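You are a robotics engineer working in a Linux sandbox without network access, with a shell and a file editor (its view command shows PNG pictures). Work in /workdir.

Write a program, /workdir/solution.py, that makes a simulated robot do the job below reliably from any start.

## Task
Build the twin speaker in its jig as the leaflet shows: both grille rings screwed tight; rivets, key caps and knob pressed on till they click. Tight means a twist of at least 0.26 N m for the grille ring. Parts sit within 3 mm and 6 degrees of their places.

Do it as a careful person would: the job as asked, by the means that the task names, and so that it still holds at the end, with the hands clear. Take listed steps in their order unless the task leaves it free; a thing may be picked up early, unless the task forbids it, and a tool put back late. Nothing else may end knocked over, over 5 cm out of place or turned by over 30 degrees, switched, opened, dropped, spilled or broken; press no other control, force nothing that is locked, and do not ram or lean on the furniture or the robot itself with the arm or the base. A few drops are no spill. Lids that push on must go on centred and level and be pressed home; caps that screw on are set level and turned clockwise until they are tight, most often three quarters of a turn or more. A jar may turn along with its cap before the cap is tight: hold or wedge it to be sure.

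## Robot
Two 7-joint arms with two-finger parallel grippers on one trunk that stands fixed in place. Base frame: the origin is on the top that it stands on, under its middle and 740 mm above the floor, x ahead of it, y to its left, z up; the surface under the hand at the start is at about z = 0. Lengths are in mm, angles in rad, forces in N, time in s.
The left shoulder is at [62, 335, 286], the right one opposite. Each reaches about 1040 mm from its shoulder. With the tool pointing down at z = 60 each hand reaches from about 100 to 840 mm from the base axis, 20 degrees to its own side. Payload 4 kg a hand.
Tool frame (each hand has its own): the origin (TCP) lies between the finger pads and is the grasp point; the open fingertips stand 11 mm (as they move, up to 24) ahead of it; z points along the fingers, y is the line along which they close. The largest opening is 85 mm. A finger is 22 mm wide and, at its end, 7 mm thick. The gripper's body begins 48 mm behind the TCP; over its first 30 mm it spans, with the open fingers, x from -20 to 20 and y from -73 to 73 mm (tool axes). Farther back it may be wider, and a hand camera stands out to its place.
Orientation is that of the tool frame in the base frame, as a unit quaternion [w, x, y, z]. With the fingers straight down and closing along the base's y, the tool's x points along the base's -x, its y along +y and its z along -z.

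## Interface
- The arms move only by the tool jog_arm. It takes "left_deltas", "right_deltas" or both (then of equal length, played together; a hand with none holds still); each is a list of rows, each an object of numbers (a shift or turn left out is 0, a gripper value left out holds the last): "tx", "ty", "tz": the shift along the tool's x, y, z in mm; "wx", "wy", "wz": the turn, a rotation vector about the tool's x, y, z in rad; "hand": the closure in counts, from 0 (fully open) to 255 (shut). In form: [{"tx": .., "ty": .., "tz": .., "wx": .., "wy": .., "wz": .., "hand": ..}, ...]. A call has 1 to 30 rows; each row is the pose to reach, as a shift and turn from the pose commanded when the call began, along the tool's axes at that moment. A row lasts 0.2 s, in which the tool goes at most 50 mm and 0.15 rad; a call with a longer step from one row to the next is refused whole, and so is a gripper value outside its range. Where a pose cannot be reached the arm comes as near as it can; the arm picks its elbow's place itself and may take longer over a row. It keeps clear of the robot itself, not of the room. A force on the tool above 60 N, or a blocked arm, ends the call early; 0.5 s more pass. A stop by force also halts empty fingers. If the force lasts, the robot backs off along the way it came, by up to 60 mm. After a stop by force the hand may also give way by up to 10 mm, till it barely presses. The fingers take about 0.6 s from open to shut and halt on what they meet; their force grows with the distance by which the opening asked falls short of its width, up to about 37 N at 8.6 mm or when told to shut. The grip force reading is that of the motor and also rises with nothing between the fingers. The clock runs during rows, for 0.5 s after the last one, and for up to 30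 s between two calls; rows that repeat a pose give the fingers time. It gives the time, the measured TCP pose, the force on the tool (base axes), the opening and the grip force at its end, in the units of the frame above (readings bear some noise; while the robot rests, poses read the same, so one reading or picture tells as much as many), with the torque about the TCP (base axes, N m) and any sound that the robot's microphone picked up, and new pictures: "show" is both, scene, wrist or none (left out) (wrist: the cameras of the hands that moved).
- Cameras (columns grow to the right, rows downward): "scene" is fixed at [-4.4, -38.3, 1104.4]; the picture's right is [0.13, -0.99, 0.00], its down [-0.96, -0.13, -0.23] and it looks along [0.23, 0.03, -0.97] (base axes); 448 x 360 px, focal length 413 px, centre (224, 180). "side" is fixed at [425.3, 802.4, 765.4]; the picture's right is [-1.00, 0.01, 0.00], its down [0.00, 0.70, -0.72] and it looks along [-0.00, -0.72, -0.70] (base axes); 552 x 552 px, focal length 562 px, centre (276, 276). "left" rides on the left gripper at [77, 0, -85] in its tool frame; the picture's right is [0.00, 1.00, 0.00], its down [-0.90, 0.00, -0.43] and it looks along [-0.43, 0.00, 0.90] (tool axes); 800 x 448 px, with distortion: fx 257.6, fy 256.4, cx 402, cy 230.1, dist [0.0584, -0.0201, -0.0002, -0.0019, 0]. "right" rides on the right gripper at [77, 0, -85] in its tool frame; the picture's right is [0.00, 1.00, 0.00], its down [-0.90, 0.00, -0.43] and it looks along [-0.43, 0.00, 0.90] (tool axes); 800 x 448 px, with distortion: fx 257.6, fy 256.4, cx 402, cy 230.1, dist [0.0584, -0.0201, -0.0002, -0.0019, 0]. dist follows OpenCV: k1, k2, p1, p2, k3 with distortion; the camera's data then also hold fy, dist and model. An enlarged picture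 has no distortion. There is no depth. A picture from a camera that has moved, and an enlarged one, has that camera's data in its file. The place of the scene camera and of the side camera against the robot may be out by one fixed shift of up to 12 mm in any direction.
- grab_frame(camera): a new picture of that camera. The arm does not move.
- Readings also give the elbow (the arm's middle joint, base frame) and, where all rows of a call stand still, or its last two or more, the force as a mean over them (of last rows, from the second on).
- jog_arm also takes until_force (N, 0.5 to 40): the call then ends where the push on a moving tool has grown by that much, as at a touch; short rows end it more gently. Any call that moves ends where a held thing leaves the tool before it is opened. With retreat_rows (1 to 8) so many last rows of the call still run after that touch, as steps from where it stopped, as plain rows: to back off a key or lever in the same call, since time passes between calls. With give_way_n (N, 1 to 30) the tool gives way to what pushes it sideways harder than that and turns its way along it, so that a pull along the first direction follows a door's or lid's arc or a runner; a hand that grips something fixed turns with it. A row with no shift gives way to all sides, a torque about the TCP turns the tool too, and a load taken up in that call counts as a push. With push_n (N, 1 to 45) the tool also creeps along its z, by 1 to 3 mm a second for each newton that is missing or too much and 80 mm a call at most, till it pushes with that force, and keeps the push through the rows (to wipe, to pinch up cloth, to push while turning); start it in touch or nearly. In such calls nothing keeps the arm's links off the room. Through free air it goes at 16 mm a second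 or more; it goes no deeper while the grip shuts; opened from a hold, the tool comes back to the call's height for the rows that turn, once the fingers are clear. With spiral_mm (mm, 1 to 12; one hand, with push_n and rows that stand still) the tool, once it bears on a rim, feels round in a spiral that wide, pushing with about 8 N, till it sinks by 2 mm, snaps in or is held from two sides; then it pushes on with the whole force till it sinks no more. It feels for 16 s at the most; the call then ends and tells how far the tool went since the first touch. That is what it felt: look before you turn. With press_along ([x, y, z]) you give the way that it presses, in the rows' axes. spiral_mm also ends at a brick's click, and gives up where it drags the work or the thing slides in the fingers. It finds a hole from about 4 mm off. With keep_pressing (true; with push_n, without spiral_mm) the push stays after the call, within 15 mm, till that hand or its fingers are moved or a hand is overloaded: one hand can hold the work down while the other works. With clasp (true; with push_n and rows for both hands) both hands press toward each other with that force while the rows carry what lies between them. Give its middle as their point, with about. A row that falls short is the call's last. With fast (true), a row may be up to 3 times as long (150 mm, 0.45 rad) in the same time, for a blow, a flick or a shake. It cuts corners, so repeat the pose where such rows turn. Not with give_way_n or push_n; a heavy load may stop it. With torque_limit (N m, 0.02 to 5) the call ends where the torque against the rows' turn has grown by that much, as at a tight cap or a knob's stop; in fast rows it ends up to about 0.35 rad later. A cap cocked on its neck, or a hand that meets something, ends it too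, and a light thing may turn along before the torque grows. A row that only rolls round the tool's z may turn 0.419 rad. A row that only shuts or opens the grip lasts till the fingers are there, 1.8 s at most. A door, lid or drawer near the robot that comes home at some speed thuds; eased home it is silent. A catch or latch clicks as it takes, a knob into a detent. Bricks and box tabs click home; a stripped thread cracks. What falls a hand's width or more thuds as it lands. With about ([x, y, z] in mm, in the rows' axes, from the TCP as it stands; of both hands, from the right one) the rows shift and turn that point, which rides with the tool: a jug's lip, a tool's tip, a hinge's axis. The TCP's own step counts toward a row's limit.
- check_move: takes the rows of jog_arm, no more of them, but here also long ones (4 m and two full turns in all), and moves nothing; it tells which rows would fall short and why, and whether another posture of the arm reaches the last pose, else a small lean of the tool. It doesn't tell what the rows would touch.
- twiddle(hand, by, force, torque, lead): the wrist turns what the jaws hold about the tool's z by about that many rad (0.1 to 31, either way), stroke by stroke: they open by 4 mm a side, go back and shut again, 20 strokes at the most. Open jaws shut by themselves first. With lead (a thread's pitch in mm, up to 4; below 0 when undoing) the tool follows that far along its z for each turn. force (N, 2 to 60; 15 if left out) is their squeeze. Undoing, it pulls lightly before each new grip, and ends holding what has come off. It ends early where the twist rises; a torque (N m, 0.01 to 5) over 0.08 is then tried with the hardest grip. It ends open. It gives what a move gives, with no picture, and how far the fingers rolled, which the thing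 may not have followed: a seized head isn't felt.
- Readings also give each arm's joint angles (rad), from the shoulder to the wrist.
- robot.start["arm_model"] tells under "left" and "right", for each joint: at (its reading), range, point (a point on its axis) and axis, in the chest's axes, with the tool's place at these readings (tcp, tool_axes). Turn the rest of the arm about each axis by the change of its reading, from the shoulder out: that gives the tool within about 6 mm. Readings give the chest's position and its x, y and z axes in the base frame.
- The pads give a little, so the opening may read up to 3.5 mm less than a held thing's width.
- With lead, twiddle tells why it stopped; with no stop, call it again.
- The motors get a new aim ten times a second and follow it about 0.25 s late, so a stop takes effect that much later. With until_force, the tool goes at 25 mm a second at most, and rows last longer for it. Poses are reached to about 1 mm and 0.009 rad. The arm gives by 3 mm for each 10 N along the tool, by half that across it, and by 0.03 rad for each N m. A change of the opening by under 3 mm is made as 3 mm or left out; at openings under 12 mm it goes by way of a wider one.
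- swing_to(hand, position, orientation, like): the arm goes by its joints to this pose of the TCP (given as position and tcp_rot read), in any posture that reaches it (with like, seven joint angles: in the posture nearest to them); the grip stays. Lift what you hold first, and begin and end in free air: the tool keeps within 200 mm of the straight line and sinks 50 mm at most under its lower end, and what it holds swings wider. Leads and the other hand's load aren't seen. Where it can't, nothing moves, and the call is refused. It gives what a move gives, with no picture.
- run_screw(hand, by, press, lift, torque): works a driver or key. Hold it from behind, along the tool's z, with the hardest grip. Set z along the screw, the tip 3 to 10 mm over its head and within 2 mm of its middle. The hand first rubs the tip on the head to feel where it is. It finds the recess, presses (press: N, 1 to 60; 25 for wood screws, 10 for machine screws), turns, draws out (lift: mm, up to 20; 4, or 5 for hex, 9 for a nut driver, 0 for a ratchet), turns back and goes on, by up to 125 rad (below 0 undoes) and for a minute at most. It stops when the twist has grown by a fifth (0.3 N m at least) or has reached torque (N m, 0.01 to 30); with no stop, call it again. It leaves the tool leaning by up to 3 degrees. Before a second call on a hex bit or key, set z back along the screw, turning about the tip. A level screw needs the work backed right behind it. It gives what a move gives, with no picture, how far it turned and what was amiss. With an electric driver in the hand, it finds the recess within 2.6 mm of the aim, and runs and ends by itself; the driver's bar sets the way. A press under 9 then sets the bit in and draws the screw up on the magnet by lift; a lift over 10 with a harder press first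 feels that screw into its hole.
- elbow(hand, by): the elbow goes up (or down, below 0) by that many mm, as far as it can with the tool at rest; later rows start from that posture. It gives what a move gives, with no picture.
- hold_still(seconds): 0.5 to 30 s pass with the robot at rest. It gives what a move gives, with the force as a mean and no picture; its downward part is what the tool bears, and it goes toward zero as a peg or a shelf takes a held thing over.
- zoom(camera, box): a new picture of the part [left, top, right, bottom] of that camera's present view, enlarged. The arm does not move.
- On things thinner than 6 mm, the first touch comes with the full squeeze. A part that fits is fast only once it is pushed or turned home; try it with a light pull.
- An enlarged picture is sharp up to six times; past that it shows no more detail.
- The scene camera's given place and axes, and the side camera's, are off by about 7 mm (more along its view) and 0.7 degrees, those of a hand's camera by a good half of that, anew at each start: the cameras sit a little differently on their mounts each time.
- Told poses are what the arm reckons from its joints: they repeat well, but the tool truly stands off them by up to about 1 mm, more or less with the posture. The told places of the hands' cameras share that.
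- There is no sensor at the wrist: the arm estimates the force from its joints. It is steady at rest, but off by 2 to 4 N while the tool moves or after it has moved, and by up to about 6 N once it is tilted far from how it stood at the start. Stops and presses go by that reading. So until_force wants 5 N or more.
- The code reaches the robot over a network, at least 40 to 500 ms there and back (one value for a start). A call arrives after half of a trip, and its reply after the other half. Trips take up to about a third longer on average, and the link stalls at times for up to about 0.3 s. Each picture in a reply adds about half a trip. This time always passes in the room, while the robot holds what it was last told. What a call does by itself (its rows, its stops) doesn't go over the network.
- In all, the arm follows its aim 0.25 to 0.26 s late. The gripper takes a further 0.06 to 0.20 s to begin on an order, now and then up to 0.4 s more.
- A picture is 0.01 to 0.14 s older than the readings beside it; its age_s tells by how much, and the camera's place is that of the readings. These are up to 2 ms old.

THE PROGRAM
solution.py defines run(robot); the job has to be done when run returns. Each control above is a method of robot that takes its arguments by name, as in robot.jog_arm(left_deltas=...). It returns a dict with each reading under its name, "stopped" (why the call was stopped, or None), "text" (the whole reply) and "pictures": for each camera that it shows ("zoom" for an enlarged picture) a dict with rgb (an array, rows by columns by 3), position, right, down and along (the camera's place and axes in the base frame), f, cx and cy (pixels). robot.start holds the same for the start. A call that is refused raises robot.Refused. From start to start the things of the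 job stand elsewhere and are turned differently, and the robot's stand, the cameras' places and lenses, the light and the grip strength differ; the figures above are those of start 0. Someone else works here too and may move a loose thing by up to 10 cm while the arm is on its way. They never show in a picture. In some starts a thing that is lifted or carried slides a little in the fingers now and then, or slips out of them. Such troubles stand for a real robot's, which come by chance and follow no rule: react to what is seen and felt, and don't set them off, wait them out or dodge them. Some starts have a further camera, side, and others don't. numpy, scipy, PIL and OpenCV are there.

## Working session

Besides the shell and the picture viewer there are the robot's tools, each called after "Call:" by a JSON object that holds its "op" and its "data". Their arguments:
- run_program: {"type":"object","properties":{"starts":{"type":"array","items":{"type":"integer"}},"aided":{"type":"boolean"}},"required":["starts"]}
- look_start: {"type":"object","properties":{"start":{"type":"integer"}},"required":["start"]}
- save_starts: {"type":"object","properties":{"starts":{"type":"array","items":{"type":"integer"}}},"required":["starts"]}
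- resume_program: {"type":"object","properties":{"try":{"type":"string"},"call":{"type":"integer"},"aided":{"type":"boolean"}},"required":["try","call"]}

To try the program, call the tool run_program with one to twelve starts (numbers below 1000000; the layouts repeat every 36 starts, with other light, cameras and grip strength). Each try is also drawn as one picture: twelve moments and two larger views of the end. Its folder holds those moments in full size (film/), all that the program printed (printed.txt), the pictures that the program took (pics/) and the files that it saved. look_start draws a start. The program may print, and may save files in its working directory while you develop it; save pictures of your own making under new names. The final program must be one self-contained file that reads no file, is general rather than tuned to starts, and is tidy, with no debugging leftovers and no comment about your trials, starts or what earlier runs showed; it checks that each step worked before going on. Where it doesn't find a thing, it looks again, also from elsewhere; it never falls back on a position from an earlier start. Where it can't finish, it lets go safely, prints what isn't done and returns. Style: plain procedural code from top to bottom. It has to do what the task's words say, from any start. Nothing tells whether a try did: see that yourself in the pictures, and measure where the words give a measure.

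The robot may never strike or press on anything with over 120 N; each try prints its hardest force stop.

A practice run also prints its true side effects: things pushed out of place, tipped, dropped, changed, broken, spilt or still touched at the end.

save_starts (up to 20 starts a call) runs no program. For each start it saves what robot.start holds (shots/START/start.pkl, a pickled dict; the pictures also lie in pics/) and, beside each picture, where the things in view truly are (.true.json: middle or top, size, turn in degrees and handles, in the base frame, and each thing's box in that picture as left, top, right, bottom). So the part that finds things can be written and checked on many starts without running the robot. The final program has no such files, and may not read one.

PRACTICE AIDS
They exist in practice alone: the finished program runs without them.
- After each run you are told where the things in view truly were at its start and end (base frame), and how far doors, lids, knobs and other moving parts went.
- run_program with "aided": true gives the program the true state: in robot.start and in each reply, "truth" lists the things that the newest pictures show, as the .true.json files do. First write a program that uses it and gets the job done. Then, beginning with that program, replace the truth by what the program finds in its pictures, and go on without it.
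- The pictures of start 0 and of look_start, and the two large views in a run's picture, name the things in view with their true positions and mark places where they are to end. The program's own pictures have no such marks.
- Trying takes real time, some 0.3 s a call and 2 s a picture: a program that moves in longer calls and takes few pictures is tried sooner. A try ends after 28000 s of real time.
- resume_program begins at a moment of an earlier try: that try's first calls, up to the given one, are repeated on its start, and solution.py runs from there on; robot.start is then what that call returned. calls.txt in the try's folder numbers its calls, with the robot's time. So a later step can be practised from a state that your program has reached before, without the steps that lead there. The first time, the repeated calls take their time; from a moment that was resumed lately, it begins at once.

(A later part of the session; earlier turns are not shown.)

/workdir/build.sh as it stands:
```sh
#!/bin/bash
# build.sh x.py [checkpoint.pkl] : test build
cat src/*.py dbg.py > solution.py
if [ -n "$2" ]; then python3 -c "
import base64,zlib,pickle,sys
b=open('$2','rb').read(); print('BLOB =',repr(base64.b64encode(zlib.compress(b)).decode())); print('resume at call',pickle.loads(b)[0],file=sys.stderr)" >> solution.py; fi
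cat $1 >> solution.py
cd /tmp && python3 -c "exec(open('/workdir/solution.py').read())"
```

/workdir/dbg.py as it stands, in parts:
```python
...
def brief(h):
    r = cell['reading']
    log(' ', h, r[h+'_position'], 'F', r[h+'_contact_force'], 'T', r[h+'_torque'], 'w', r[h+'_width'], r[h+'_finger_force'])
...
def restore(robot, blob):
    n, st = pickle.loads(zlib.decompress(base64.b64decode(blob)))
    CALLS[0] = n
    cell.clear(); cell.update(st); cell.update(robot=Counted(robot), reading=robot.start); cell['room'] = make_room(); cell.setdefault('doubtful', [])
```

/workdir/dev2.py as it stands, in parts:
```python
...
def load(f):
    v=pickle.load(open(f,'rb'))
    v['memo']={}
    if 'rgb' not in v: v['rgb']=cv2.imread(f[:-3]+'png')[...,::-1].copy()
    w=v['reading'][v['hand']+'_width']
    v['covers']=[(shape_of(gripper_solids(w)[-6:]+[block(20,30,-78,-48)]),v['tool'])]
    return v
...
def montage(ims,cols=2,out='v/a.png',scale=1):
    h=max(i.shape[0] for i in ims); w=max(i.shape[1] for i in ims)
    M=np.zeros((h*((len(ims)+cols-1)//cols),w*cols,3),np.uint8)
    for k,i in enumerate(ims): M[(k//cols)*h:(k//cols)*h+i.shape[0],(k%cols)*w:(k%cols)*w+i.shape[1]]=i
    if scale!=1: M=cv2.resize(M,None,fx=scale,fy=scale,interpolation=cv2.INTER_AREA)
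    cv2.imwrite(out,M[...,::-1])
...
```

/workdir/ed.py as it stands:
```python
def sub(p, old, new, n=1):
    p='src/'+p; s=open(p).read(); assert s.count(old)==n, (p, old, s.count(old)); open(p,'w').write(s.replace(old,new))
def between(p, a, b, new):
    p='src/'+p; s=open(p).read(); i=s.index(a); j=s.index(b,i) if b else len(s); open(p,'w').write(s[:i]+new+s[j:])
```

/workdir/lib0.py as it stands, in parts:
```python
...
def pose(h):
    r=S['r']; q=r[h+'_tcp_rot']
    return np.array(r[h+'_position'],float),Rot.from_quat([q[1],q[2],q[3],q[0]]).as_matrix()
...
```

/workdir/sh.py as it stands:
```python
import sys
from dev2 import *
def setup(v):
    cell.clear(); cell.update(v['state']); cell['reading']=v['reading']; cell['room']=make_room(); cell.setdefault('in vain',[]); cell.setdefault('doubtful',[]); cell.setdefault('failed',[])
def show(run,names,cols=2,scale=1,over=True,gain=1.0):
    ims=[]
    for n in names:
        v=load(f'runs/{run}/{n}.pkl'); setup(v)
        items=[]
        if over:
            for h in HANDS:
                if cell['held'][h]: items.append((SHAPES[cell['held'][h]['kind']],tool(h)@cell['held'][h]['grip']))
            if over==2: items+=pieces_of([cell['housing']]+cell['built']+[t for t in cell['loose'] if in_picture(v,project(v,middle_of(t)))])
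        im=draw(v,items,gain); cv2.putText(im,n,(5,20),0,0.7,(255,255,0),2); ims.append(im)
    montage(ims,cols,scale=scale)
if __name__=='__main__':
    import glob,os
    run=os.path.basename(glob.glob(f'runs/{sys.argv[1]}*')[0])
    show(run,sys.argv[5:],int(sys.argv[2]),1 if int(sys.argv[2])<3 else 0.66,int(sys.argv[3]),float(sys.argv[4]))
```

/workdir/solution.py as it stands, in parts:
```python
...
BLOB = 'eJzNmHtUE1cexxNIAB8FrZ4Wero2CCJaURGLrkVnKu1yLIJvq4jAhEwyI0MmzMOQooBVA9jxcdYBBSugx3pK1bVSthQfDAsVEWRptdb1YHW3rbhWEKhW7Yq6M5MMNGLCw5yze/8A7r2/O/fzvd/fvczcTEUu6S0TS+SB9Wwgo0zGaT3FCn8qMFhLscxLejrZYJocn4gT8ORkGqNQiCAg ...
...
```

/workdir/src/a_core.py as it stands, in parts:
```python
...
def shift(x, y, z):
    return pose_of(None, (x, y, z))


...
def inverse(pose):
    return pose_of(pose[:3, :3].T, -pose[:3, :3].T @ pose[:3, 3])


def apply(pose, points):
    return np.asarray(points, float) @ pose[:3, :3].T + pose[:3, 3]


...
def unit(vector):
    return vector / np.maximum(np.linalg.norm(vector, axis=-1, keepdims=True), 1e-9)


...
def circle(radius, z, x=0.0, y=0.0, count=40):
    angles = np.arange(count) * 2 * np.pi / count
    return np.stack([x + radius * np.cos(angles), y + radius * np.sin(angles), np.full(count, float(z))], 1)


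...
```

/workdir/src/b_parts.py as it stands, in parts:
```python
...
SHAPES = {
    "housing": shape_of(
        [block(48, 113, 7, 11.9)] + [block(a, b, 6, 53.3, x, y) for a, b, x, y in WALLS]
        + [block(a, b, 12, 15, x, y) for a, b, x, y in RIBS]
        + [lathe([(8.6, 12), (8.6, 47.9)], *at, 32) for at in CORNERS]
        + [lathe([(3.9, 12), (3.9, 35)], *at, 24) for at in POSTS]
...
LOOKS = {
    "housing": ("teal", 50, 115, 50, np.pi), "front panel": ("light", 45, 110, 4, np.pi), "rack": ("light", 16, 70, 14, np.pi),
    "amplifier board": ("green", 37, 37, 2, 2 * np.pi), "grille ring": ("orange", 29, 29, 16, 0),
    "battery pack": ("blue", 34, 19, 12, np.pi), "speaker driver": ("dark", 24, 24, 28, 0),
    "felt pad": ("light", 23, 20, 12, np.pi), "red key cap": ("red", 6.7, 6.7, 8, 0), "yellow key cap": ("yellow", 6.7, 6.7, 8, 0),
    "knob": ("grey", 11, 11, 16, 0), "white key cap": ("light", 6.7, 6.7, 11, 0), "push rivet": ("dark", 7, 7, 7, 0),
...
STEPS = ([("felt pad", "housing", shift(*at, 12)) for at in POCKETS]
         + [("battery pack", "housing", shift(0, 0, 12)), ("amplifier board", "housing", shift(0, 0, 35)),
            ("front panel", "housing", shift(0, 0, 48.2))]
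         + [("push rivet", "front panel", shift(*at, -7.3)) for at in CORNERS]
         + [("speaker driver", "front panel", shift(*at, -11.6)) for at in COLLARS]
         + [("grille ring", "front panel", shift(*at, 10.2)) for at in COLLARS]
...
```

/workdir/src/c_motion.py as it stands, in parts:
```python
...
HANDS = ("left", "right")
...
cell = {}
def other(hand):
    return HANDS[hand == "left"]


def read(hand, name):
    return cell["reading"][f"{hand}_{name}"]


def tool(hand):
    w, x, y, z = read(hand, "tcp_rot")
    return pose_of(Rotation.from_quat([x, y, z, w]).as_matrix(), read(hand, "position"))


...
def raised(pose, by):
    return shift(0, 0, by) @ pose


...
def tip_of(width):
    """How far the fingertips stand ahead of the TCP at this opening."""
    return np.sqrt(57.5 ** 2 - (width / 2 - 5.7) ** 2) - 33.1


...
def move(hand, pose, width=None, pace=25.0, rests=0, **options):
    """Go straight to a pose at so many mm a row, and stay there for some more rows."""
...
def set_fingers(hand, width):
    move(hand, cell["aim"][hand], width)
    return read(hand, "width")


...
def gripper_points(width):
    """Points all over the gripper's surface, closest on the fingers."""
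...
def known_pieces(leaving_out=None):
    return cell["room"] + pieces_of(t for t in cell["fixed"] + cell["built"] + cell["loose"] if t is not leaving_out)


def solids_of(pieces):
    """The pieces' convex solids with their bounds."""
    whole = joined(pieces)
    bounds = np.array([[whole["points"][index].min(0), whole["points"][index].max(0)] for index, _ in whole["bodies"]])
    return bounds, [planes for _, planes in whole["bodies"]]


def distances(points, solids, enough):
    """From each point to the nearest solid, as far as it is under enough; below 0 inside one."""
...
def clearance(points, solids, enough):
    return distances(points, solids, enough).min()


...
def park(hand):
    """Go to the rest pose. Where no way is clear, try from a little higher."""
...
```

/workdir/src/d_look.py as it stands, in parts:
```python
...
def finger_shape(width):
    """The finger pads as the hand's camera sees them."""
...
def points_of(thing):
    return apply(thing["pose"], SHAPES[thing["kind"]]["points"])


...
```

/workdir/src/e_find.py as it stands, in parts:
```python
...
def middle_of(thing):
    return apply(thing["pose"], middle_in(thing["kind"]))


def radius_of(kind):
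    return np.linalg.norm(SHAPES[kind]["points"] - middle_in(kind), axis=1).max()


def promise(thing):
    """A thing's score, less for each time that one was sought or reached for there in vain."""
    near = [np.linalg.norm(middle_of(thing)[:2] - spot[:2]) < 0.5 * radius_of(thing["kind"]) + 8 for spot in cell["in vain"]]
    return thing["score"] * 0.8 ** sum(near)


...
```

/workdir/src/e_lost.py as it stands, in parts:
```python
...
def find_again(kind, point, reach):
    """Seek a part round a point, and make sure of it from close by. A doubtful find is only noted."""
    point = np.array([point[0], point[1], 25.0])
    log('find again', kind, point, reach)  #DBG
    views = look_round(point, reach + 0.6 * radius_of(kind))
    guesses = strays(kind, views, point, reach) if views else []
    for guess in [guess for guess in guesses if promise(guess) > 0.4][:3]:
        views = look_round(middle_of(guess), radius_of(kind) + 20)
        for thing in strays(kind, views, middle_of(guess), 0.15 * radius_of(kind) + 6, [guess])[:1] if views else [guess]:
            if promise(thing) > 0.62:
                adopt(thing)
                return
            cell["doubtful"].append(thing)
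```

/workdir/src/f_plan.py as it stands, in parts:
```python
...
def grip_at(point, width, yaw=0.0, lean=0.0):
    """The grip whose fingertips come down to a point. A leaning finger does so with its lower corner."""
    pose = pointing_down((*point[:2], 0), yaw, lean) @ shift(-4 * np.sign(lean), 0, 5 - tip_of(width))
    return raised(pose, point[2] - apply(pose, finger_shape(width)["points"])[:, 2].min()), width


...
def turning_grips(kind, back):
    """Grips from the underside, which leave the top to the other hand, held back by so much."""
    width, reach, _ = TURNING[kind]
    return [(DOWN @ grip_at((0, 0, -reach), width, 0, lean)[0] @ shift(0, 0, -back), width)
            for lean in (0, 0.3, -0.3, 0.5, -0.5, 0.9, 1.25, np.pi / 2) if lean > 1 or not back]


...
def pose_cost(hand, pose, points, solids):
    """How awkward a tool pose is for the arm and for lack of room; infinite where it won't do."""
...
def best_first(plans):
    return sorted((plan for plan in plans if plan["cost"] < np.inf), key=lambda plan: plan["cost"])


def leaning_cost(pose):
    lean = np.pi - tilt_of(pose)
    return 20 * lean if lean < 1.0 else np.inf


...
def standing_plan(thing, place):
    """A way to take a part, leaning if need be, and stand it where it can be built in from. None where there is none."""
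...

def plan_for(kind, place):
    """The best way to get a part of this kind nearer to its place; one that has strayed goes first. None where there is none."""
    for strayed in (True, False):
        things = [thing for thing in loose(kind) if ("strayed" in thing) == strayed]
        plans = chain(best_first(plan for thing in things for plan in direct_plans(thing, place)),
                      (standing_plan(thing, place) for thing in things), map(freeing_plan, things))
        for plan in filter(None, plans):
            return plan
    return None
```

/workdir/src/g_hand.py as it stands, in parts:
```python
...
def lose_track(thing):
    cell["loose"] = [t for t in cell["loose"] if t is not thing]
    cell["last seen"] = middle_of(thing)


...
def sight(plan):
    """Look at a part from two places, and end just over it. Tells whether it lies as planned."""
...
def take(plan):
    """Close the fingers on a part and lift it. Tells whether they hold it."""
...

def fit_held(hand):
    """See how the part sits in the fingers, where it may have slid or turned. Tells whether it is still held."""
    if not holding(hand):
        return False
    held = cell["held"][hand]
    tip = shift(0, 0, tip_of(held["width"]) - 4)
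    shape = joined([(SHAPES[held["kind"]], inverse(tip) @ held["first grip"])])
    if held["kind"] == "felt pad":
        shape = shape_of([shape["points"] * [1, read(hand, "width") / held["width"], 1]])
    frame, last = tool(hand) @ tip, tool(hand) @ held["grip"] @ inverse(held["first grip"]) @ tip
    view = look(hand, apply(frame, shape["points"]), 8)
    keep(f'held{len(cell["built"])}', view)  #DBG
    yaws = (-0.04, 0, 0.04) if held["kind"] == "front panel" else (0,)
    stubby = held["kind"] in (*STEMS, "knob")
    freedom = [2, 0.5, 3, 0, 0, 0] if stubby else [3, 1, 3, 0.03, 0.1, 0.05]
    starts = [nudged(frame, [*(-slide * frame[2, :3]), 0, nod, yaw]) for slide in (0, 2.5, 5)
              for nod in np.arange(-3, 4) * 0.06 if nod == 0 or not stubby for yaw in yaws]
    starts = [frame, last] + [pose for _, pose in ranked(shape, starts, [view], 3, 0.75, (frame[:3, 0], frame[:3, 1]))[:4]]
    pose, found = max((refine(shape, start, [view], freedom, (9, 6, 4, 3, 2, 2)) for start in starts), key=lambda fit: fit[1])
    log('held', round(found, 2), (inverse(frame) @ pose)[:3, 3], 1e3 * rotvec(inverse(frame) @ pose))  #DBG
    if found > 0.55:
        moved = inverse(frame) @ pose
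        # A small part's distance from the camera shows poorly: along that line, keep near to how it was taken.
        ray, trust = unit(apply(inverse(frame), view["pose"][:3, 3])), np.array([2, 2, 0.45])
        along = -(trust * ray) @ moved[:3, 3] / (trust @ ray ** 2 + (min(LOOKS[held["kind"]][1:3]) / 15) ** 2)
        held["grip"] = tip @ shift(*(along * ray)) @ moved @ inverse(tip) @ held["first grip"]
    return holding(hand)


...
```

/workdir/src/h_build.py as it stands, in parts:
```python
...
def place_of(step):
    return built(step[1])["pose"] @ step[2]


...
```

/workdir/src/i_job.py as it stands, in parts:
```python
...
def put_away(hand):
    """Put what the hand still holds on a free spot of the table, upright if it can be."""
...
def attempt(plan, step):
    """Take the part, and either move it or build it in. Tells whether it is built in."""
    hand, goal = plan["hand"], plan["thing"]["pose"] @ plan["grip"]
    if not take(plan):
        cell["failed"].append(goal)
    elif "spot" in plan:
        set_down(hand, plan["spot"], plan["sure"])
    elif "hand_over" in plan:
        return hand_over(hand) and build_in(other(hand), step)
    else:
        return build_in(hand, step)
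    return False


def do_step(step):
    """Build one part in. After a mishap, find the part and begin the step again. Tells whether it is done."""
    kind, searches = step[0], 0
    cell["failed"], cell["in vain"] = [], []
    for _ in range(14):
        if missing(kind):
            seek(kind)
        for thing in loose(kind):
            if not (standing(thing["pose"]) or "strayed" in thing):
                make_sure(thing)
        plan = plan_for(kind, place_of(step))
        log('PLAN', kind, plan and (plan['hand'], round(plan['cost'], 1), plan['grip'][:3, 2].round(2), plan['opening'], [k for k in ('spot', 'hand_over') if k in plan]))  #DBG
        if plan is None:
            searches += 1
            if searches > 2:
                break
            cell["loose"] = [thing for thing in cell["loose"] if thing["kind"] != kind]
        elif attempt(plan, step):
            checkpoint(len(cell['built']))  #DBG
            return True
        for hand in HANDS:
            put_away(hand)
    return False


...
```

```bash
cd /workdir && cat > t45.py <<'E'
from sh import *
ims=[]
for kind in ('push rivet','red key cap','knob'):
  for g,w in turning_grips(kind,0):
    im=np.full((200,170,3),255,np.uint8)
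    def P(p): return np.rint(np.stack([85+4*p[:,0],90-4*p[:,2]+30],1)).astype(np.int32)
    for idx,_ in SHAPES[kind]['bodies']: cv2.polylines(im,[cv2.convexHull(P(SHAPES[kind]['points'][idx]))],True,(0,0,0))
    cv2.polylines(im,[cv2.convexHull(P(apply(g,finger_shape(w)['points'])))],True,(255,0,0))
    cv2.line(im,(85,0),(85,200),(0,0,255))
    ims.append(im)
montage(ims,8)
E
python3 t45.py
```

```text
(no output)
```

View /workdir/v/a.png

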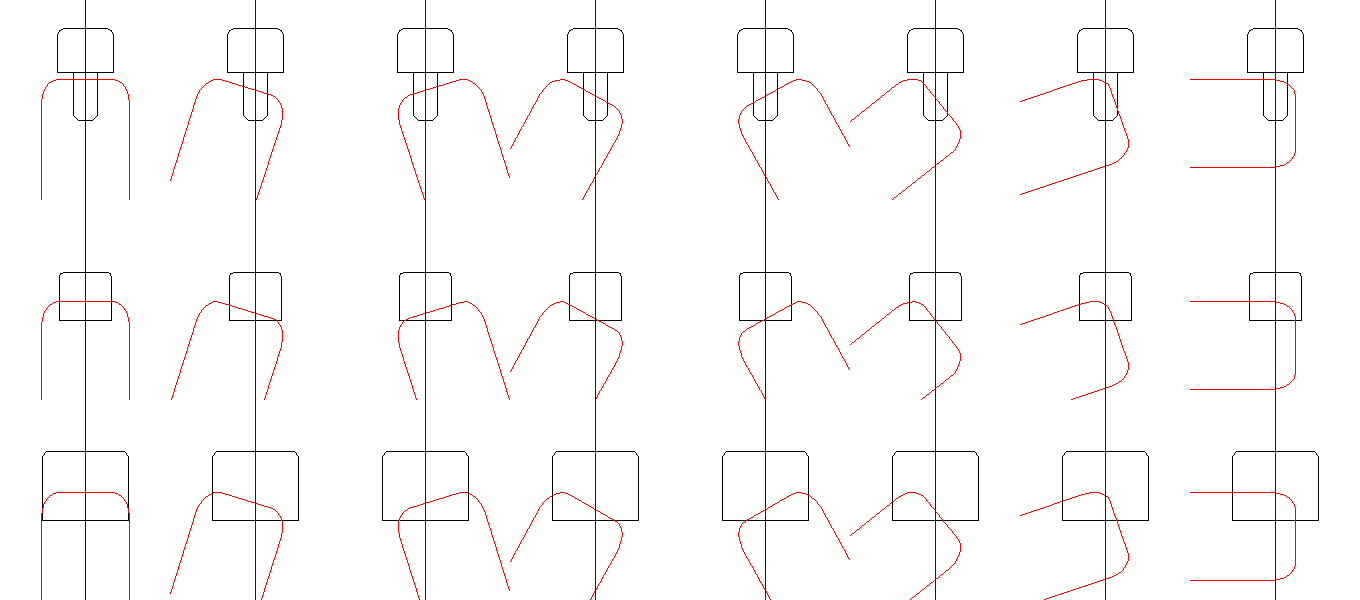

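```bash
cd /workdir && cat t36.py
```

```text
import sys
from sh import *
import dev2; dev2.log=lambda *a:0
from multiprocessing import Pool
v=load('runs/026_start15/take1a.pkl')
def put(hand,T):
    x,y,z,w=Rotation.from_matrix(T[:3,:3]).as_quat(); cell['reading'][hand+'_tcp_rot']=[w,x,y,z]; cell['reading'][hand+'_position']=T[:3,3].tolist()
kind=sys.argv[1]
def one(a):
    x,y=a; setup(v); cell['loose']=[]; cell['failed']=[]
    for h in HANDS: put(h,rest_pose(h))
    if clearance(np.array([[x,y,5.]]),solids_of(known_pieces()),100)<radius_of(kind)+5: return '  # '
    t={'kind':kind,'pose':flat_pose(x,y,0,-1.34+np.pi/2) if kind!='push rivet' else shift(x,y,23)@DOWN}; cell['loose']=[t]
    step=next(s for s in STEPS if s[0]==kind); place=cell['housing']['pose']@(step[2] if step[1]=='housing' else shift(0,0,40)@step[2])
    p=plan_for(kind,place)
    n=max(len(vantages_round(h,np.array([x,y,10.]),210)) for h in HANDS)
    if p is None: return '  - '
    r=route_to(p['hand'],raised(t['pose']@p['grip'],70+LOOKS[kind][2]/2))
    return ' '+p['hand'][0]+('s' if 'spot' in p else 'h' if 'hand_over' in p else 'd')+('?' if r is None else '!' if n<3 else ' ')
if __name__=='__main__':
    ys=np.arange(560,-561,-56); xs=[int(a) for a in sys.argv[2].split(',')]
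    print('    ',''.join(f'{y:4d}' for y in ys))
    with Pool(2) as p:
        for x in xs: print(f'{x:4d}',''.join(p.map(one,[(x,y) for y in ys])),flush=True)
```

```bash
cd /workdir && cp -r src /tmp/src_before && (for k in 'red key cap' 'grille ring' 'push rivet' 'battery pack'; do echo $k; timeout 140 python3 t36.py "$k" 60,120,170; done) > /tmp/cov_before.txt 2>&1; cat /tmp/cov_before.txt
```

```text
red key cap
      560 504 448 392 336 280 224 168 112  56   0 -56-112-168-224-280-336-392-448-504-560
  60  ls  ls  ls  ls   #   #  rs  ls  ls  rs   #  ls  rs  rs  ls   #   #   #  rs  rs  rs 
 120  ls  ls  ls  ls   #  rs? rs  ls  ls  ld  ls  rd  rs  rs  ls  ls   #  rs  rs  rs  rs 
 170  ls  ls  ls  ls  ls  rs  ls  ls  rd  ld  ld  rd  ld  rs  rs  ls  rs  rs  rs  rs  rs 
grille ring
      560 504 448 392 336 280 224 168 112  56   0 -56-112-168-224-280-336-392-448-504-560
  60  ls  ls  ls   #   #   #  rs  ls  ls   #   #   #  rs  rs  ls   #   #   #  rs  rs  rs 
 120  ls  ls  ls  ls   #   #  rs  ls  ls  ld  ls  rd  rs  rs  ls   #   #  rs  rs  rs  rs 
 170  ls  ls  ls  ls  ls  rs  rs  ls  rd  ld  ld  rd  ld  rs  ls  ls  rs  rs  rs  rs  rs 
push rivet
      560 504 448 392 336 280 224 168 112  56   0 -56-112-168-224-280-336-392-448-504-560
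  60  ls  ls   -   #   #   #  rs  ls  rs   -   #   -  ls  rs  ls   #   #   #   -  rs  rs 
 120  ls  ls   -   -   #   -  rs  ls  ls  ls  rs  rs  rs  rs  ls  ls?  #   -   -  rs  rs 
 170  ls  ls  ls   -   -  rs  ls  ls  rs  ls  ls  rs  ls  rs  rs  ls   -   -  rs  rs  rs 
battery pack
      560 504 448 392 336 280 224 168 112  56   0 -56-112-168-224-280-336-392-448-504-560
  60  ls  ls  ls   #   #   #  rs  rs  rs   #   #   #  rs  ls  ls   #   #   #  rs  rs  rs 
 120  ls  ls  ls   #   #   #  rs  rs  ls  ld  ls  rd  rs  ls  ls   #   #   #  rs  rs  rs 
 170  ls  ls  ls  ls  ls  rs  rs  ls  rd  ld  rd  rd  ld  rs  ls  ls  rs  rs  rs  rs  rs 
```

```bash
cd /workdir && python3 - <<'E'
s=open('t36.py').read()
s=s.replace("v=load('runs/026_start15/take1a.pkl')","kind=sys.argv[1]; n=[s[0] for s in STEPS].index(kind); v=load(f'runs/030_start30/take{n}a.pkl')")
s=s.replace("place=cell['housing']['pose']@(step[2] if step[1]=='housing' else shift(0,0,40)@step[2])","place=place_of(step)")
open('t36.py','w').write(s)
E
timeout 200 python3 t36.py "push rivet" 60,120,170; python3 - <<'E'
from ed import *
sub('f_plan.py','shift(-4 * np.sign(lean), 0, 5 - tip_of(width))','shift(4 * np.sign(lean), 0, 5 - tip_of(width))')
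E
for k in 'red key cap' 'grille ring' 'push rivet' 'battery pack'; do echo $k; timeout 100 python3 t36.py "$k" 60,120,170; done; python3 t45.py
```

```text
      560 504 448 392 336 280 224 168 112  56   0 -56-112-168-224-280-336-392-448-504-560
  60  lh  lh  lh   #   #   #  rh  lh  lh  rh   #  lh  rh  rh  rh   #   #   #  rh  rh  rh 
 120  lh  lh  lh   -   #  rh  rh  lh  lh  rh  rh  rh  rh  rh  rh  lh   #   -  rh  rh  rh 
 170  lh  lh  lh  lh  lh  rh  lh  rh  rh  lh  rh  rh  rh  rh  rh  rh  rh  rh  rh  rh  rh 
red key cap
      560 504 448 392 336 280 224 168 112  56   0 -56-112-168-224-280-336-392-448-504-560
  60  ls  ls  ls   #   #   #  rs  ls  ls   -   #   -  rs  rs  ls   #   #   -  rs  rs  rs 
 120  ls  ls  ls  ls   #  ls  rs  ls  ls  ld  ls  rd  rs  rs  ls  rs   #  rs  rs  rs  rs 
 170  ls  ls  ls  ls  ls  rs  rs  ls  rd  ld  ld  rd  ld  rs  ls  ls  rs  rs  rs  rs  rs 
grille ring
      560 504 448 392 336 280 224 168 112  56   0 -56-112-168-224-280-336-392-448-504-560
  60  ls  ls  ls   #   #   #  ls  ls  ls   #   #   #  ls  rs  ls?  #   #   #  rs  rs  rs 
 120  ls  ls  ls  ls   #   #  rs  ls  ls  ld  ls  rd  rs  rs  ls   #   #  rs  rs  rs  rs 
 170  ls  ls  ls  ls  ls  rs  rs  ls  rd  ld  ld  rd  ld  rs  ls  ls  rs  rs  rs  rs  rs 
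push rivet
      560 504 448 392 336 280 224 168 112  56   0 -56-112-168-224-280-336-392-448-504-560
  60  lh  lh  lh   #   #   #  rh  lh  lh  rh   #  lh  rh  rh  lh   #   #   #  rh  rh  rh 
 120  lh  lh  lh   -   #  rh  rh  lh  lh  lh  rh  rh  rh  rh  rh  lh   #   -  rh  rh  rh 
 170  lh  lh  lh  lh  lh  rh  rh  rh  rh  lh  rh  rh  rh  rh  rh  rh  rh  rh  rh  rh  rh 
battery pack
      560 504 448 392 336 280 224 168 112  56   0 -56-112-168-224-280-336-392-448-504-560
  60  ls  ls  ls   #   #   #  rs  rs  rs   #   #   #  rs  ls  ls   #   #   #  rs  rs  rs 
 120  ls  ls  ls   #   #   #  rs  rs  rs  ld  ls  rd  rs  ls  ls   #   #   #  rs  rs  rs 
 170  ls  ls  ls  ls  ls  rs  rs  ls  rd  ld  rd  rd  ld  rs  ls  ls  rs  rs  rs  rs  rs 
```

View /workdir/v/a.png

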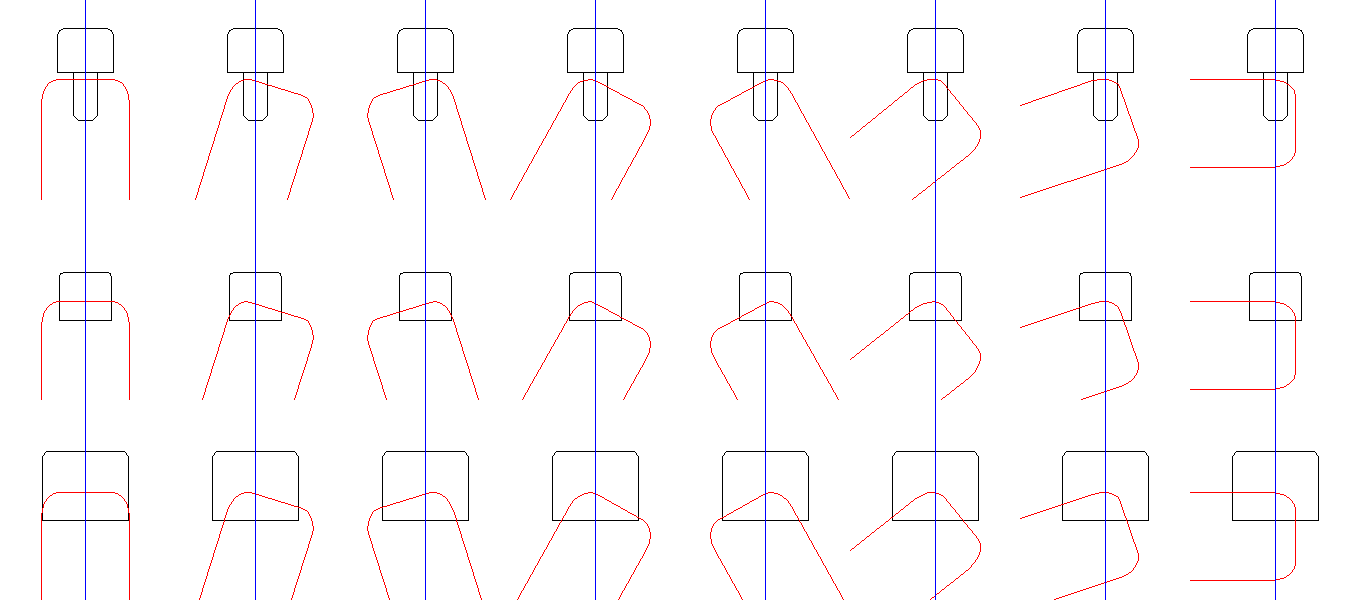

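```bash
cd /workdir && python3 - <<'E'
from ed import *
sub('f_plan.py','''def plan_for(kind, place):''','''def slides(thing, solids):
    """Shifts that would bring a part more into the open, the best first. A lying round one is only slid along its axis."""
    body, middle = points_of(thing), middle_of(thing)
    under = np.array([[*middle[:2], body[:, 2].min() - depth] for depth in (2.5, 10)])
    lying = not LOOKS[thing["kind"]][4] and abs(thing["pose"][2, 2]) < 0.8
    bearings = np.arctan2(*thing["pose"][1::-1, 2]) + np.array([0, np.pi]) if lying else np.arange(24) * np.pi / 12
    tightest = min(clearance(body + 3 * Z, solids, 1), 1) - 1

    def openness(way):
        return distances(circle(radius_of(thing["kind"]) + 8, body[:, 2].max(), *(middle + way)[:2]), solids, 50).mean()

    def smooth(way):
        return clearance(body + 3 * Z + way, solids, 1) > tightest and (under[1, 2] < 0 or clearance(under + way, solids, 1) < 0)

    ways = [length * np.array([np.cos(bearing), np.sin(bearing), 0]) for bearing in bearings for length in (8, 14, 22, 35, 60)]
    return sorted((way for way in ways if openness(way) > openness(0 * X) + 2 and all(smooth(way * k / 8) for k in range(1, 9))),
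                  key=openness, reverse=True)


def dragging_plan(thing):
    """A way to draw a part out of a tight place under the shut fingertips. None where there is none."""
    solids, body, points = solids_of(known_pieces(thing)), points_of(thing), gripper_points(0)
    top = body[body[:, 2] > body[:, 2].max() - 1].mean(0)
    poses = [grip_at(top + aside, 0, yaw, lean)[0] for aside in (0 * X, 3 * X, -3 * X, 3 * Y, -3 * Y)
             for yaw in np.arange(12) * np.pi / 6 for lean in (0, 0.4, -0.4, 0.8, -0.8)]
    plans = best_first({"cost": pose_cost(hand, pose, points, solids) + leaning_cost(pose), "hand": hand, "thing": thing,
                        "grip": inverse(thing["pose"]) @ pose, "opening": 0} for hand, pose in product(HANDS, poses))
    for way, plan in product(slides(thing, solids)[:12], plans[:12]):
        if all(pose_cost(plan["hand"], shift(*way * k / 3) @ thing["pose"] @ plan["grip"], points, solids) < np.inf for k in (1, 2, 3)):
            return dict(plan, way=way)
    return None


def plan_for(kind, place):''')
sub('f_plan.py','''(standing_plan(thing, place) for thing in things), map(freeing_plan, things))''','''(standing_plan(thing, place) for thing in things), map(freeing_plan, things), map(dragging_plan, things))''')
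sub('g_hand.py','''def fit_held(hand):''','''def drag(plan):
    """Draw a part along under the shut fingertips. It will be sought again."""
    hand, thing = plan["hand"], plan["thing"]
    set_fingers(hand, 0)
    if park(other(hand)) and sight(plan):
        goal = thing["pose"] @ plan["grip"]
        if move(hand, raised(goal, 8), pace=4, until_force=9)["stopped"] or move(hand, raised(goal, -4), pace=1.2, until_force=6)["stopped"]:
            log('drag', plan['way'], tool(hand)[2, 3] - goal[2, 3]); brief(hand)  #DBG
            move(hand, raised(tool(hand), -1.5))
            move(hand, shift(*plan["way"]) @ cell["aim"][hand], pace=2.5, until_force=14)
            brief(hand)  #DBG
        move(hand, raised(tool(hand), 40), pace=10)
        lose_track(thing)


def fit_held(hand):''')
sub('i_job.py','''    if not take(plan):
        cell["failed"].append(goal)
''','''    if "way" in plan:
        drag(plan)
        cell["failed"].append(goal)
    elif not take(plan):
        cell["failed"].append(goal)
''')
sub('i_job.py',"for k in ('spot', 'hand_over') if","for k in ('spot', 'hand_over', 'way') if")
sub('e_lost.py','''            if promise(thing) > 0.62:''','''            if promise(thing) > 0.62 or thing["score"] > 0.82:''')
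E
cat > t46.py <<'E'
from sh import *
import time
def log(*a): print(*a)
for f in ('case3.pkl','case2.pkl'):
    th,c=pickle.load(open(f,'rb')); cell.clear(); cell.update(c); cell['failed']=[]
    th=[t for t in cell['loose'] if np.allclose(t['pose'],th['pose'])][0]
    t0=time.time(); print([w.round() for w in slides(th,solids_of(known_pieces(th)))[:6]],time.time()-t0)
    p=dragging_plan(th); print(p and (p['hand'],p['cost'],p['way'],(th['pose']@p['grip']).round(2)),time.time()-t0)
    p=plan_for(th['kind'],place_of(STEPS[len(cell['built'])])); print(p and [(k,v) for k,v in p.items() if k not in ('thing','grip','spot')],time.time()-t0)
E
python3 t46.py
```

```text
[array([ -6., -60.,   0.]), array([ -3., -35.,   0.]), array([ 6., 60.,  0.]), array([ -2., -22.,   0.]), array([ -1., -14.,   0.]), array([-1., -8.,  0.])] 0.006085634231567383
('left', np.float64(20.08894447787542), array([ -5.81, -59.72,   0.  ]), array([[  0.6 ,  -0.5 ,  -0.62, 137.64],
       [ -0.35,  -0.87,   0.36, 300.11],
       [ -0.72,   0.  ,  -0.7 ,  36.15],
       [  0.  ,   0.  ,   0.  ,   1.  ]])) 0.2701244354248047
[('cost', np.float64(20.08894447787542)), ('hand', 'left'), ('opening', 0), ('way', array([ -5.81, -59.72,   0.  ]))] 2.3061163425445557
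[array([-25., -25.,   0.]), array([-19., -11.,   0.]), array([-21.,  -6.,   0.]), array([-16., -58.,   0.]), array([-18., -30.,   0.]), array([-16., -16.,   0.])] 0.206437349319458
('left', np.float64(43.671975850457855), array([ 51.96, -30.  ,   0.  ]), array([[ -0.35,  -0.87,   0.36, 285.02],
       [ -0.6 ,   0.5 ,   0.62, 116.34],
       [ -0.72,   0.  ,  -0.7 ,  88.22],
       [  0.  ,   0.  ,   0.  ,   1.  ]])) 1.2588245868682861
[('cost', np.float64(43.671975850457855)), ('hand', 'left'), ('opening', 0), ('way', array([ 51.96, -30.  ,   0.  ]))] 11.717058420181274
```

```bash
cd /workdir && python3 - <<'E'
from ed import *
between('f_plan.py','def slides(thing, solids):','def plan_for(kind, place):','''def floor_under(point, solids):
    """The height of the table, or of what stands on it, at or under a point."""
    line = point - np.arange(0, point[2], 0.4)[:, None] * Z
    return line[distances(line, solids, 1) < 0, 2].max(initial=0)


def slides(thing, solids):
    """Shifts that would bring a part more into the open, the best first. A lying round one is only slid along its axis."""
    body, middle = points_of(thing), middle_of(thing)
    floor = floor_under(middle, solids)
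    body = body + max(floor + 1.5 - body[:, 2].min(), -1) * Z
    tightest = clearance(body, solids, 0.5) - 0.7
    lying = not LOOKS[thing["kind"]][4] and abs(thing["pose"][2, 2]) < 0.8
    bearings = np.arctan2(*thing["pose"][1::-1, 2]) + np.array([0, np.pi]) if lying else np.arange(24) * np.pi / 12

    def openness(way):
        return distances(circle(radius_of(thing["kind"]) + 8, body[:, 2].max(), *(middle + way)[:2]), solids, 50).mean()

    def smooth(way):
        return (all(clearance(body + way * k / 10, solids, 1) > tightest for k in range(1, 11))
                and all(floor_under(middle + way + rim, solids) > floor - 9 for rim in circle(8, 0, count=6)))

    ways = [length * np.array([np.cos(bearing), np.sin(bearing), 0]) for bearing in bearings for length in (8, 14, 22, 35, 60)]
    return sorted((way for way in ways if openness(way) > openness(0 * X) + 2 and smooth(way)), key=openness, reverse=True)


def dragging_plan(thing):
    """A way to draw a part out of a tight place under the shut fingertips. None where there is none."""
    solids, body, points = solids_of(known_pieces(thing)), points_of(thing), gripper_points(0)
    top = body[body[:, 2] > body[:, 2].max() - 1].mean(0)
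    poses = [grip_at(top, 0, yaw, lean)[0] @ shift(0, aside, 0)
             for yaw in np.arange(24) * np.pi / 12 for lean in (0, 0.4, -0.4, 0.8, -0.8) for aside in (0, 4.5, -4.5)]
    plans = best_first({"cost": pose_cost(hand, pose, points, solids) + leaning_cost(pose), "hand": hand, "thing": thing,
                        "grip": inverse(thing["pose"]) @ pose, "opening": 0} for hand, pose in product(HANDS, poses))
    for way, plan in product(slides(thing, solids)[:12], plans[:12]):
        if all(pose_cost(plan["hand"], shift(*way * k / 3) @ thing["pose"] @ plan["grip"], points, solids) < np.inf for k in (1, 2, 3)):
            return dict(plan, way=way)
    return None


''')
E
python3 t46.py
```

```text
[array([ -6., -60.,   0.]), array([ -3., -35.,   0.]), array([ 6., 60.,  0.]), array([ -2., -22.,   0.]), array([ -1., -14.,   0.]), array([-1., -8.,  0.])] 0.00700688362121582
('left', np.float64(19.976110867437708), array([ -5.81, -59.72,   0.  ]), array([[  0.6 ,   0.5 ,  -0.62, 136.89],
       [  0.35,  -0.87,  -0.36, 307.14],
       [ -0.72,   0.  ,  -0.7 ,  36.15],
       [  0.  ,   0.  ,   0.  ,   1.  ]])) 0.3245515823364258
[('cost', np.float64(19.976110867437708)), ('hand', 'left'), ('opening', 0), ('way', array([ -5.81, -59.72,   0.  ]))] 2.3272945880889893
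[array([-19., -11.,   0.]), array([-21.,  -6.,   0.]), array([-16., -58.,   0.]), array([-18., -30.,   0.]), array([-16., -16.,   0.]), array([ 52., -30.,   0.])] 0.23390865325927734
None 1.4235470294952393
None 11.603924751281738
```

```bash
cd /workdir && cat > t47.py <<'E'
from t44 import *
solids, body, points = solids_of(known_pieces(th)), points_of(th), gripper_points(0)
top = body[body[:, 2] > body[:, 2].max() - 1].mean(0); print(top,[t['pose'][:3,3] for t in cell['built'] if t['kind']=='grille ring'],clearance(body,solids,3))
for aside in (4.5,6,7.5):
  for lean in (0,0.4,0.8):
    print(aside,lean,[round(clearance(apply(raised(grip_at(top,0,yaw,lean)[0]@shift(0,aside,0),3),points),solids,14),1) for yaw in np.arange(24)*np.pi/12])
E
python3 t47.py | tail -10 | sed 's/np.float64//g; s/[()]//g'
```

```text
[290.49 128.8   65.56] [array[310.52, 154.78,  53.16], array[310.93,  22.55,  53.16]] -2.6472046508558833
4.5 0 [-4.5, -4.5, -4.5, -4.4, -4.3, -4.3, -3.7, -2.3, -0.7, 1.1, 1.1, -0.7, -2.4, -3.6, -4.4, -4.2, -4.4, -4.5, -4.5, -4.5, -4.5, -4.5, -4.5, -4.5]
4.5 0.4 [-4.7, -3.5, -2.4, -1.7, -1.6, -1.7, -1.5, -1.2, -0.1, 0.6, 1.1, 0.1, -0.5, -0.9, -1.0, -0.9, -0.9, -1.7, -2.6, -3.7, -4.7, -4.7, -4.7, -4.7]
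4.5 0.8 [-4.1, -3.7, -2.7, -1.1, -1.1, -1.1, -0.9, -0.4, -11.1, -41.5, -40.2, 0.8, 0.4, -14.6, -17.7, 0.6, 0.6, -1.3, -2.5, -4.4, -4.4, -4.4, -4.4, -4.4]
6 0 [-4.5, -4.5, -4.5, -4.3, -4.1, -3.7, -2.6, -1.5, 0.8, 1.9, 1.9, 0.8, -1.5, -2.6, -3.7, -4.1, -4.3, -4.5, -4.5, -4.5, -4.5, -4.5, -4.5, -4.5]
6 0.4 [-4.7, -3.5, -2.4, -1.6, -1.5, -1.4, -1.1, -0.1, 1.0, 1.6, 2.5, 1.4, 0.1, -0.4, -0.7, -0.8, -0.9, -1.7, -2.6, -3.7, -4.7, -4.7, -4.7, -4.7]
6 0.8 [-4.2, -3.7, -2.7, -1.1, -1.0, -0.8, -0.4, 0.3, -12.6, -41.5, -38.8, 1.8, 1.4, -14.3, -17.0, 0.7, 0.5, -1.2, -2.7, -4.4, -4.4, -4.4, -4.4, -4.4]
7.5 0 [-4.5, -4.5, -4.5, -4.4, -3.8, -2.9, -1.9, -0.2, 1.7, 3.1, 3.1, 1.7, -0.2, -1.9, -2.9, -3.9, -4.3, -4.5, -4.5, -4.5, -4.5, -4.5, -4.5, -4.5]
7.5 0.4 [-4.7, -3.9, -2.4, -1.7, -1.4, -1.1, -0.1, 1.3, 2.3, 3.1, 3.5, 2.4, 1.2, 0.2, -0.5, -0.7, -0.9, -1.7, -3.0, -4.2, -4.7, -4.7, -4.7, -4.7]
7.5 0.8 [-4.4, -3.9, -2.7, -1.1, -0.9, -0.5, 0.2, 1.0, -14.1, -41.5, -37.4, 3.2, 2.0, -14.7, -16.2, 0.8, 0.6, -1.2, -3.0, -4.4, -4.4, -4.4, -4.4, -4.4]
```

```bash
cd /workdir && python3 - <<'E'
from ed import *
sub('f_plan.py','for aside in (0, 4.5, -4.5)]','for aside in (0, 4, -4, 7.5, -7.5)]')
sub('f_plan.py','''    tightest = clearance(body, solids, 0.5) - 0.7
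''','''    tightest = clearance(body, solids, 0.5) - 0.5
''')
sub('f_plan.py','''        return (all(clearance(body + way * k / 10, solids, 1) > tightest for k in range(1, 11))
''','''        return (all(clearance(body + unit(way) * s, solids, 1) > min(tightest + s / 8, 0) for s in np.arange(np.linalg.norm(way), 0, -2))
''')
sub('f_plan.py','''    plans = best_first({"cost": pose_cost(hand, pose, points, solids) + leaning_cost(pose), "hand": hand, "thing": thing,
                        "grip": inverse(thing["pose"]) @ pose, "opening": 0} for hand, pose in product(HANDS, poses))
    for way, plan in product(slides(thing, solids)[:12], plans[:12]):''','''    plans = best_first({"cost": pose_cost(hand, pose, points, solids) + leaning_cost(pose) + np.linalg.norm(np.cross(top - pose[:3, 3], pose[:3, 2])),
                        "hand": hand, "thing": thing, "grip": inverse(thing["pose"]) @ pose, "opening": 0} for hand, pose in product(HANDS, poses))
    for way, plan in product(slides(thing, solids)[:12], plans[:30]):''')
E
python3 t46.py; grep -n checkpoint runs/031_start2/log.txt | tail -1;  grep -n checkpoint runs/031_start3/log.txt | tail -1
```

```text
[array([ -6., -60.,   0.]), array([ -3., -35.,   0.]), array([ 6., 60.,  0.]), array([ -2., -22.,   0.]), array([ -1., -14.,   0.]), array([-1., -8.,  0.])] 0.009760141372680664
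('left', np.float64(29.593430501761574), array([ -5.81, -59.72,   0.  ]), array([[  0.6 ,   0.5 ,  -0.62, 136.64],
       [  0.35,  -0.87,  -0.36, 307.58],
       [ -0.72,   0.  ,  -0.7 ,  36.15],
       [  0.  ,   0.  ,   0.  ,   1.  ]])) 0.5957555770874023
[('cost', np.float64(29.593430501761574)), ('hand', 'left'), ('opening', 0), ('way', array([ -5.81, -59.72,   0.  ]))] 2.99196457862854
[array([-19., -11.,   0.]), array([-21.,  -6.,   0.]), array([-16., -16.,   0.]), array([-21.,   6.,   0.]), array([-12.,  -7.,   0.]), array([-14.,  -4.,   0.])] 0.21155714988708496
('left', np.float64(20.883465082691714), array([-19.05, -11.  ,   0.  ]), array([[  0.87,  -0.5 ,  -0.  , 286.74],
       [ -0.5 ,  -0.87,   0.  , 122.3 ],
       [ -0.  ,  -0.  ,  -1.  ,  89.68],
       [  0.  ,   0.  ,   0.  ,   1.  ]])) 2.139194965362549
[('cost', np.float64(20.883465082691714)), ('hand', 'left'), ('opening', 0), ('way', array([-19.05, -11.  ,   0.  ]))] 13.524557113647461
326:[2110 #721] checkpoint 13
235:[2118 #640] checkpoint 8
```

```bash
cd /workdir && cat > x8.py <<'E'
def run(robot):
    restore(robot, BLOB)
    cell['aim'] = {h: tool(h) for h in HANDS}; cell['held'] = dict.fromkeys(HANDS)
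    kind = STEPS[len(cell['built'])][0]
    cell['loose'] = [t for t in cell['loose'] if t['kind'] != kind]
    cell['last seen'] = np.array(AT, float)
    do_step(STEPS[len(cell['built'])])
    for hand in HANDS: put_away(hand); park(hand)
E
(echo 'AT=(291,129,59)'; cat x8.py) > xx.py; ./build.sh xx.py runs/031_start2/cp_13.pkl
```

```text
resume at call 721
```

Call:
{"op": "resume_program", "data": {"try": "031_start2", "call": 771}}

```text
start 2: the program ran to its end; ended at 3174 s after 197 calls; force stops 0; side effects: none; picture: runs/033_start2/film.png
truly, at the start (base frame, mm): battery pack middle [169.0, 267.0, 10.0], turned 33.0 degrees; felt pad middle [286.0, 300.0, 8.0], turned -167.0 degrees; felt pad middle [149.0, 463.0, 8.0], turned 31.0 degrees; amplifier board middle [454.0, 260.0, 15.0], turned -68.0 degrees; front panel middle [393.0, 467.0, 7.0], turned -62.0 degrees; speaker driver middle [418.0, -176.0, 17.0], turned 138.0 degrees; speaker driver middle [535.0, -287.0, 17.0], turned 147.0 degrees; grille ring middle [195.0, -154.0, 10.0], turned 141.0 degrees; grille ring middle [238.0, -280.0, 10.0], turned 176.0 degrees; push rivet middle [439.0, -87.0, 12.0], turned 34.0 degrees; push rivet middle [474.0, -202.0, 12.0], turned 154.0 degrees; push rivet middle [316.0, -166.0, 12.0], turned -68.0 degrees; push rivet middle [454.0, -286.0, 12.0], turned 173.0 degrees; red key cap middle [525.0, 51.0, 6.0], turned -159.0 degrees; white key cap middle [396.0, 40.0, 6.0], turned -142.0 degrees; yellow key cap middle [364.0, -100.0, 6.0], turned -99.0 degrees
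truly, at the end (base frame, mm): battery pack middle [310.0, 91.0, 22.0], turned -90.0 degrees; felt pad middle [310.0, 159.0, 20.0], turned 90.0 degrees; felt pad middle [311.0, 23.0, 20.0], turned -90.0 degrees; amplifier board middle [311.0, 91.0, 50.0], turned -91.0 degrees; front panel middle [311.0, 90.0, 55.0], turned -90.0 degrees; speaker driver middle [311.0, 155.0, 53.0], turned 108.0 degrees; speaker driver middle [310.0, 24.0, 53.0], turned -79.0 degrees; grille ring middle [310.0, 156.0, 64.0], turned -172.0 degrees; grille ring middle [311.0, 24.0, 64.0], turned 126.0 degrees; push rivet middle [347.0, -11.0, 53.0], turned -87.0 degrees; push rivet middle [347.0, 191.0, 53.0], turned 116.0 degrees; push rivet middle [275.0, -11.0, 53.0], turned -8.0 degrees; push rivet middle [275.0, 191.0, 53.0], turned 172.0 degrees; red key cap middle [295.0, 109.0, 62.0], turned -69.0 degrees; white key cap middle [396.0, 40.0, 6.0], turned -142.0 degrees; yellow key cap middle [364.0, -100.0, 6.0], turned -99.0 degrees
```

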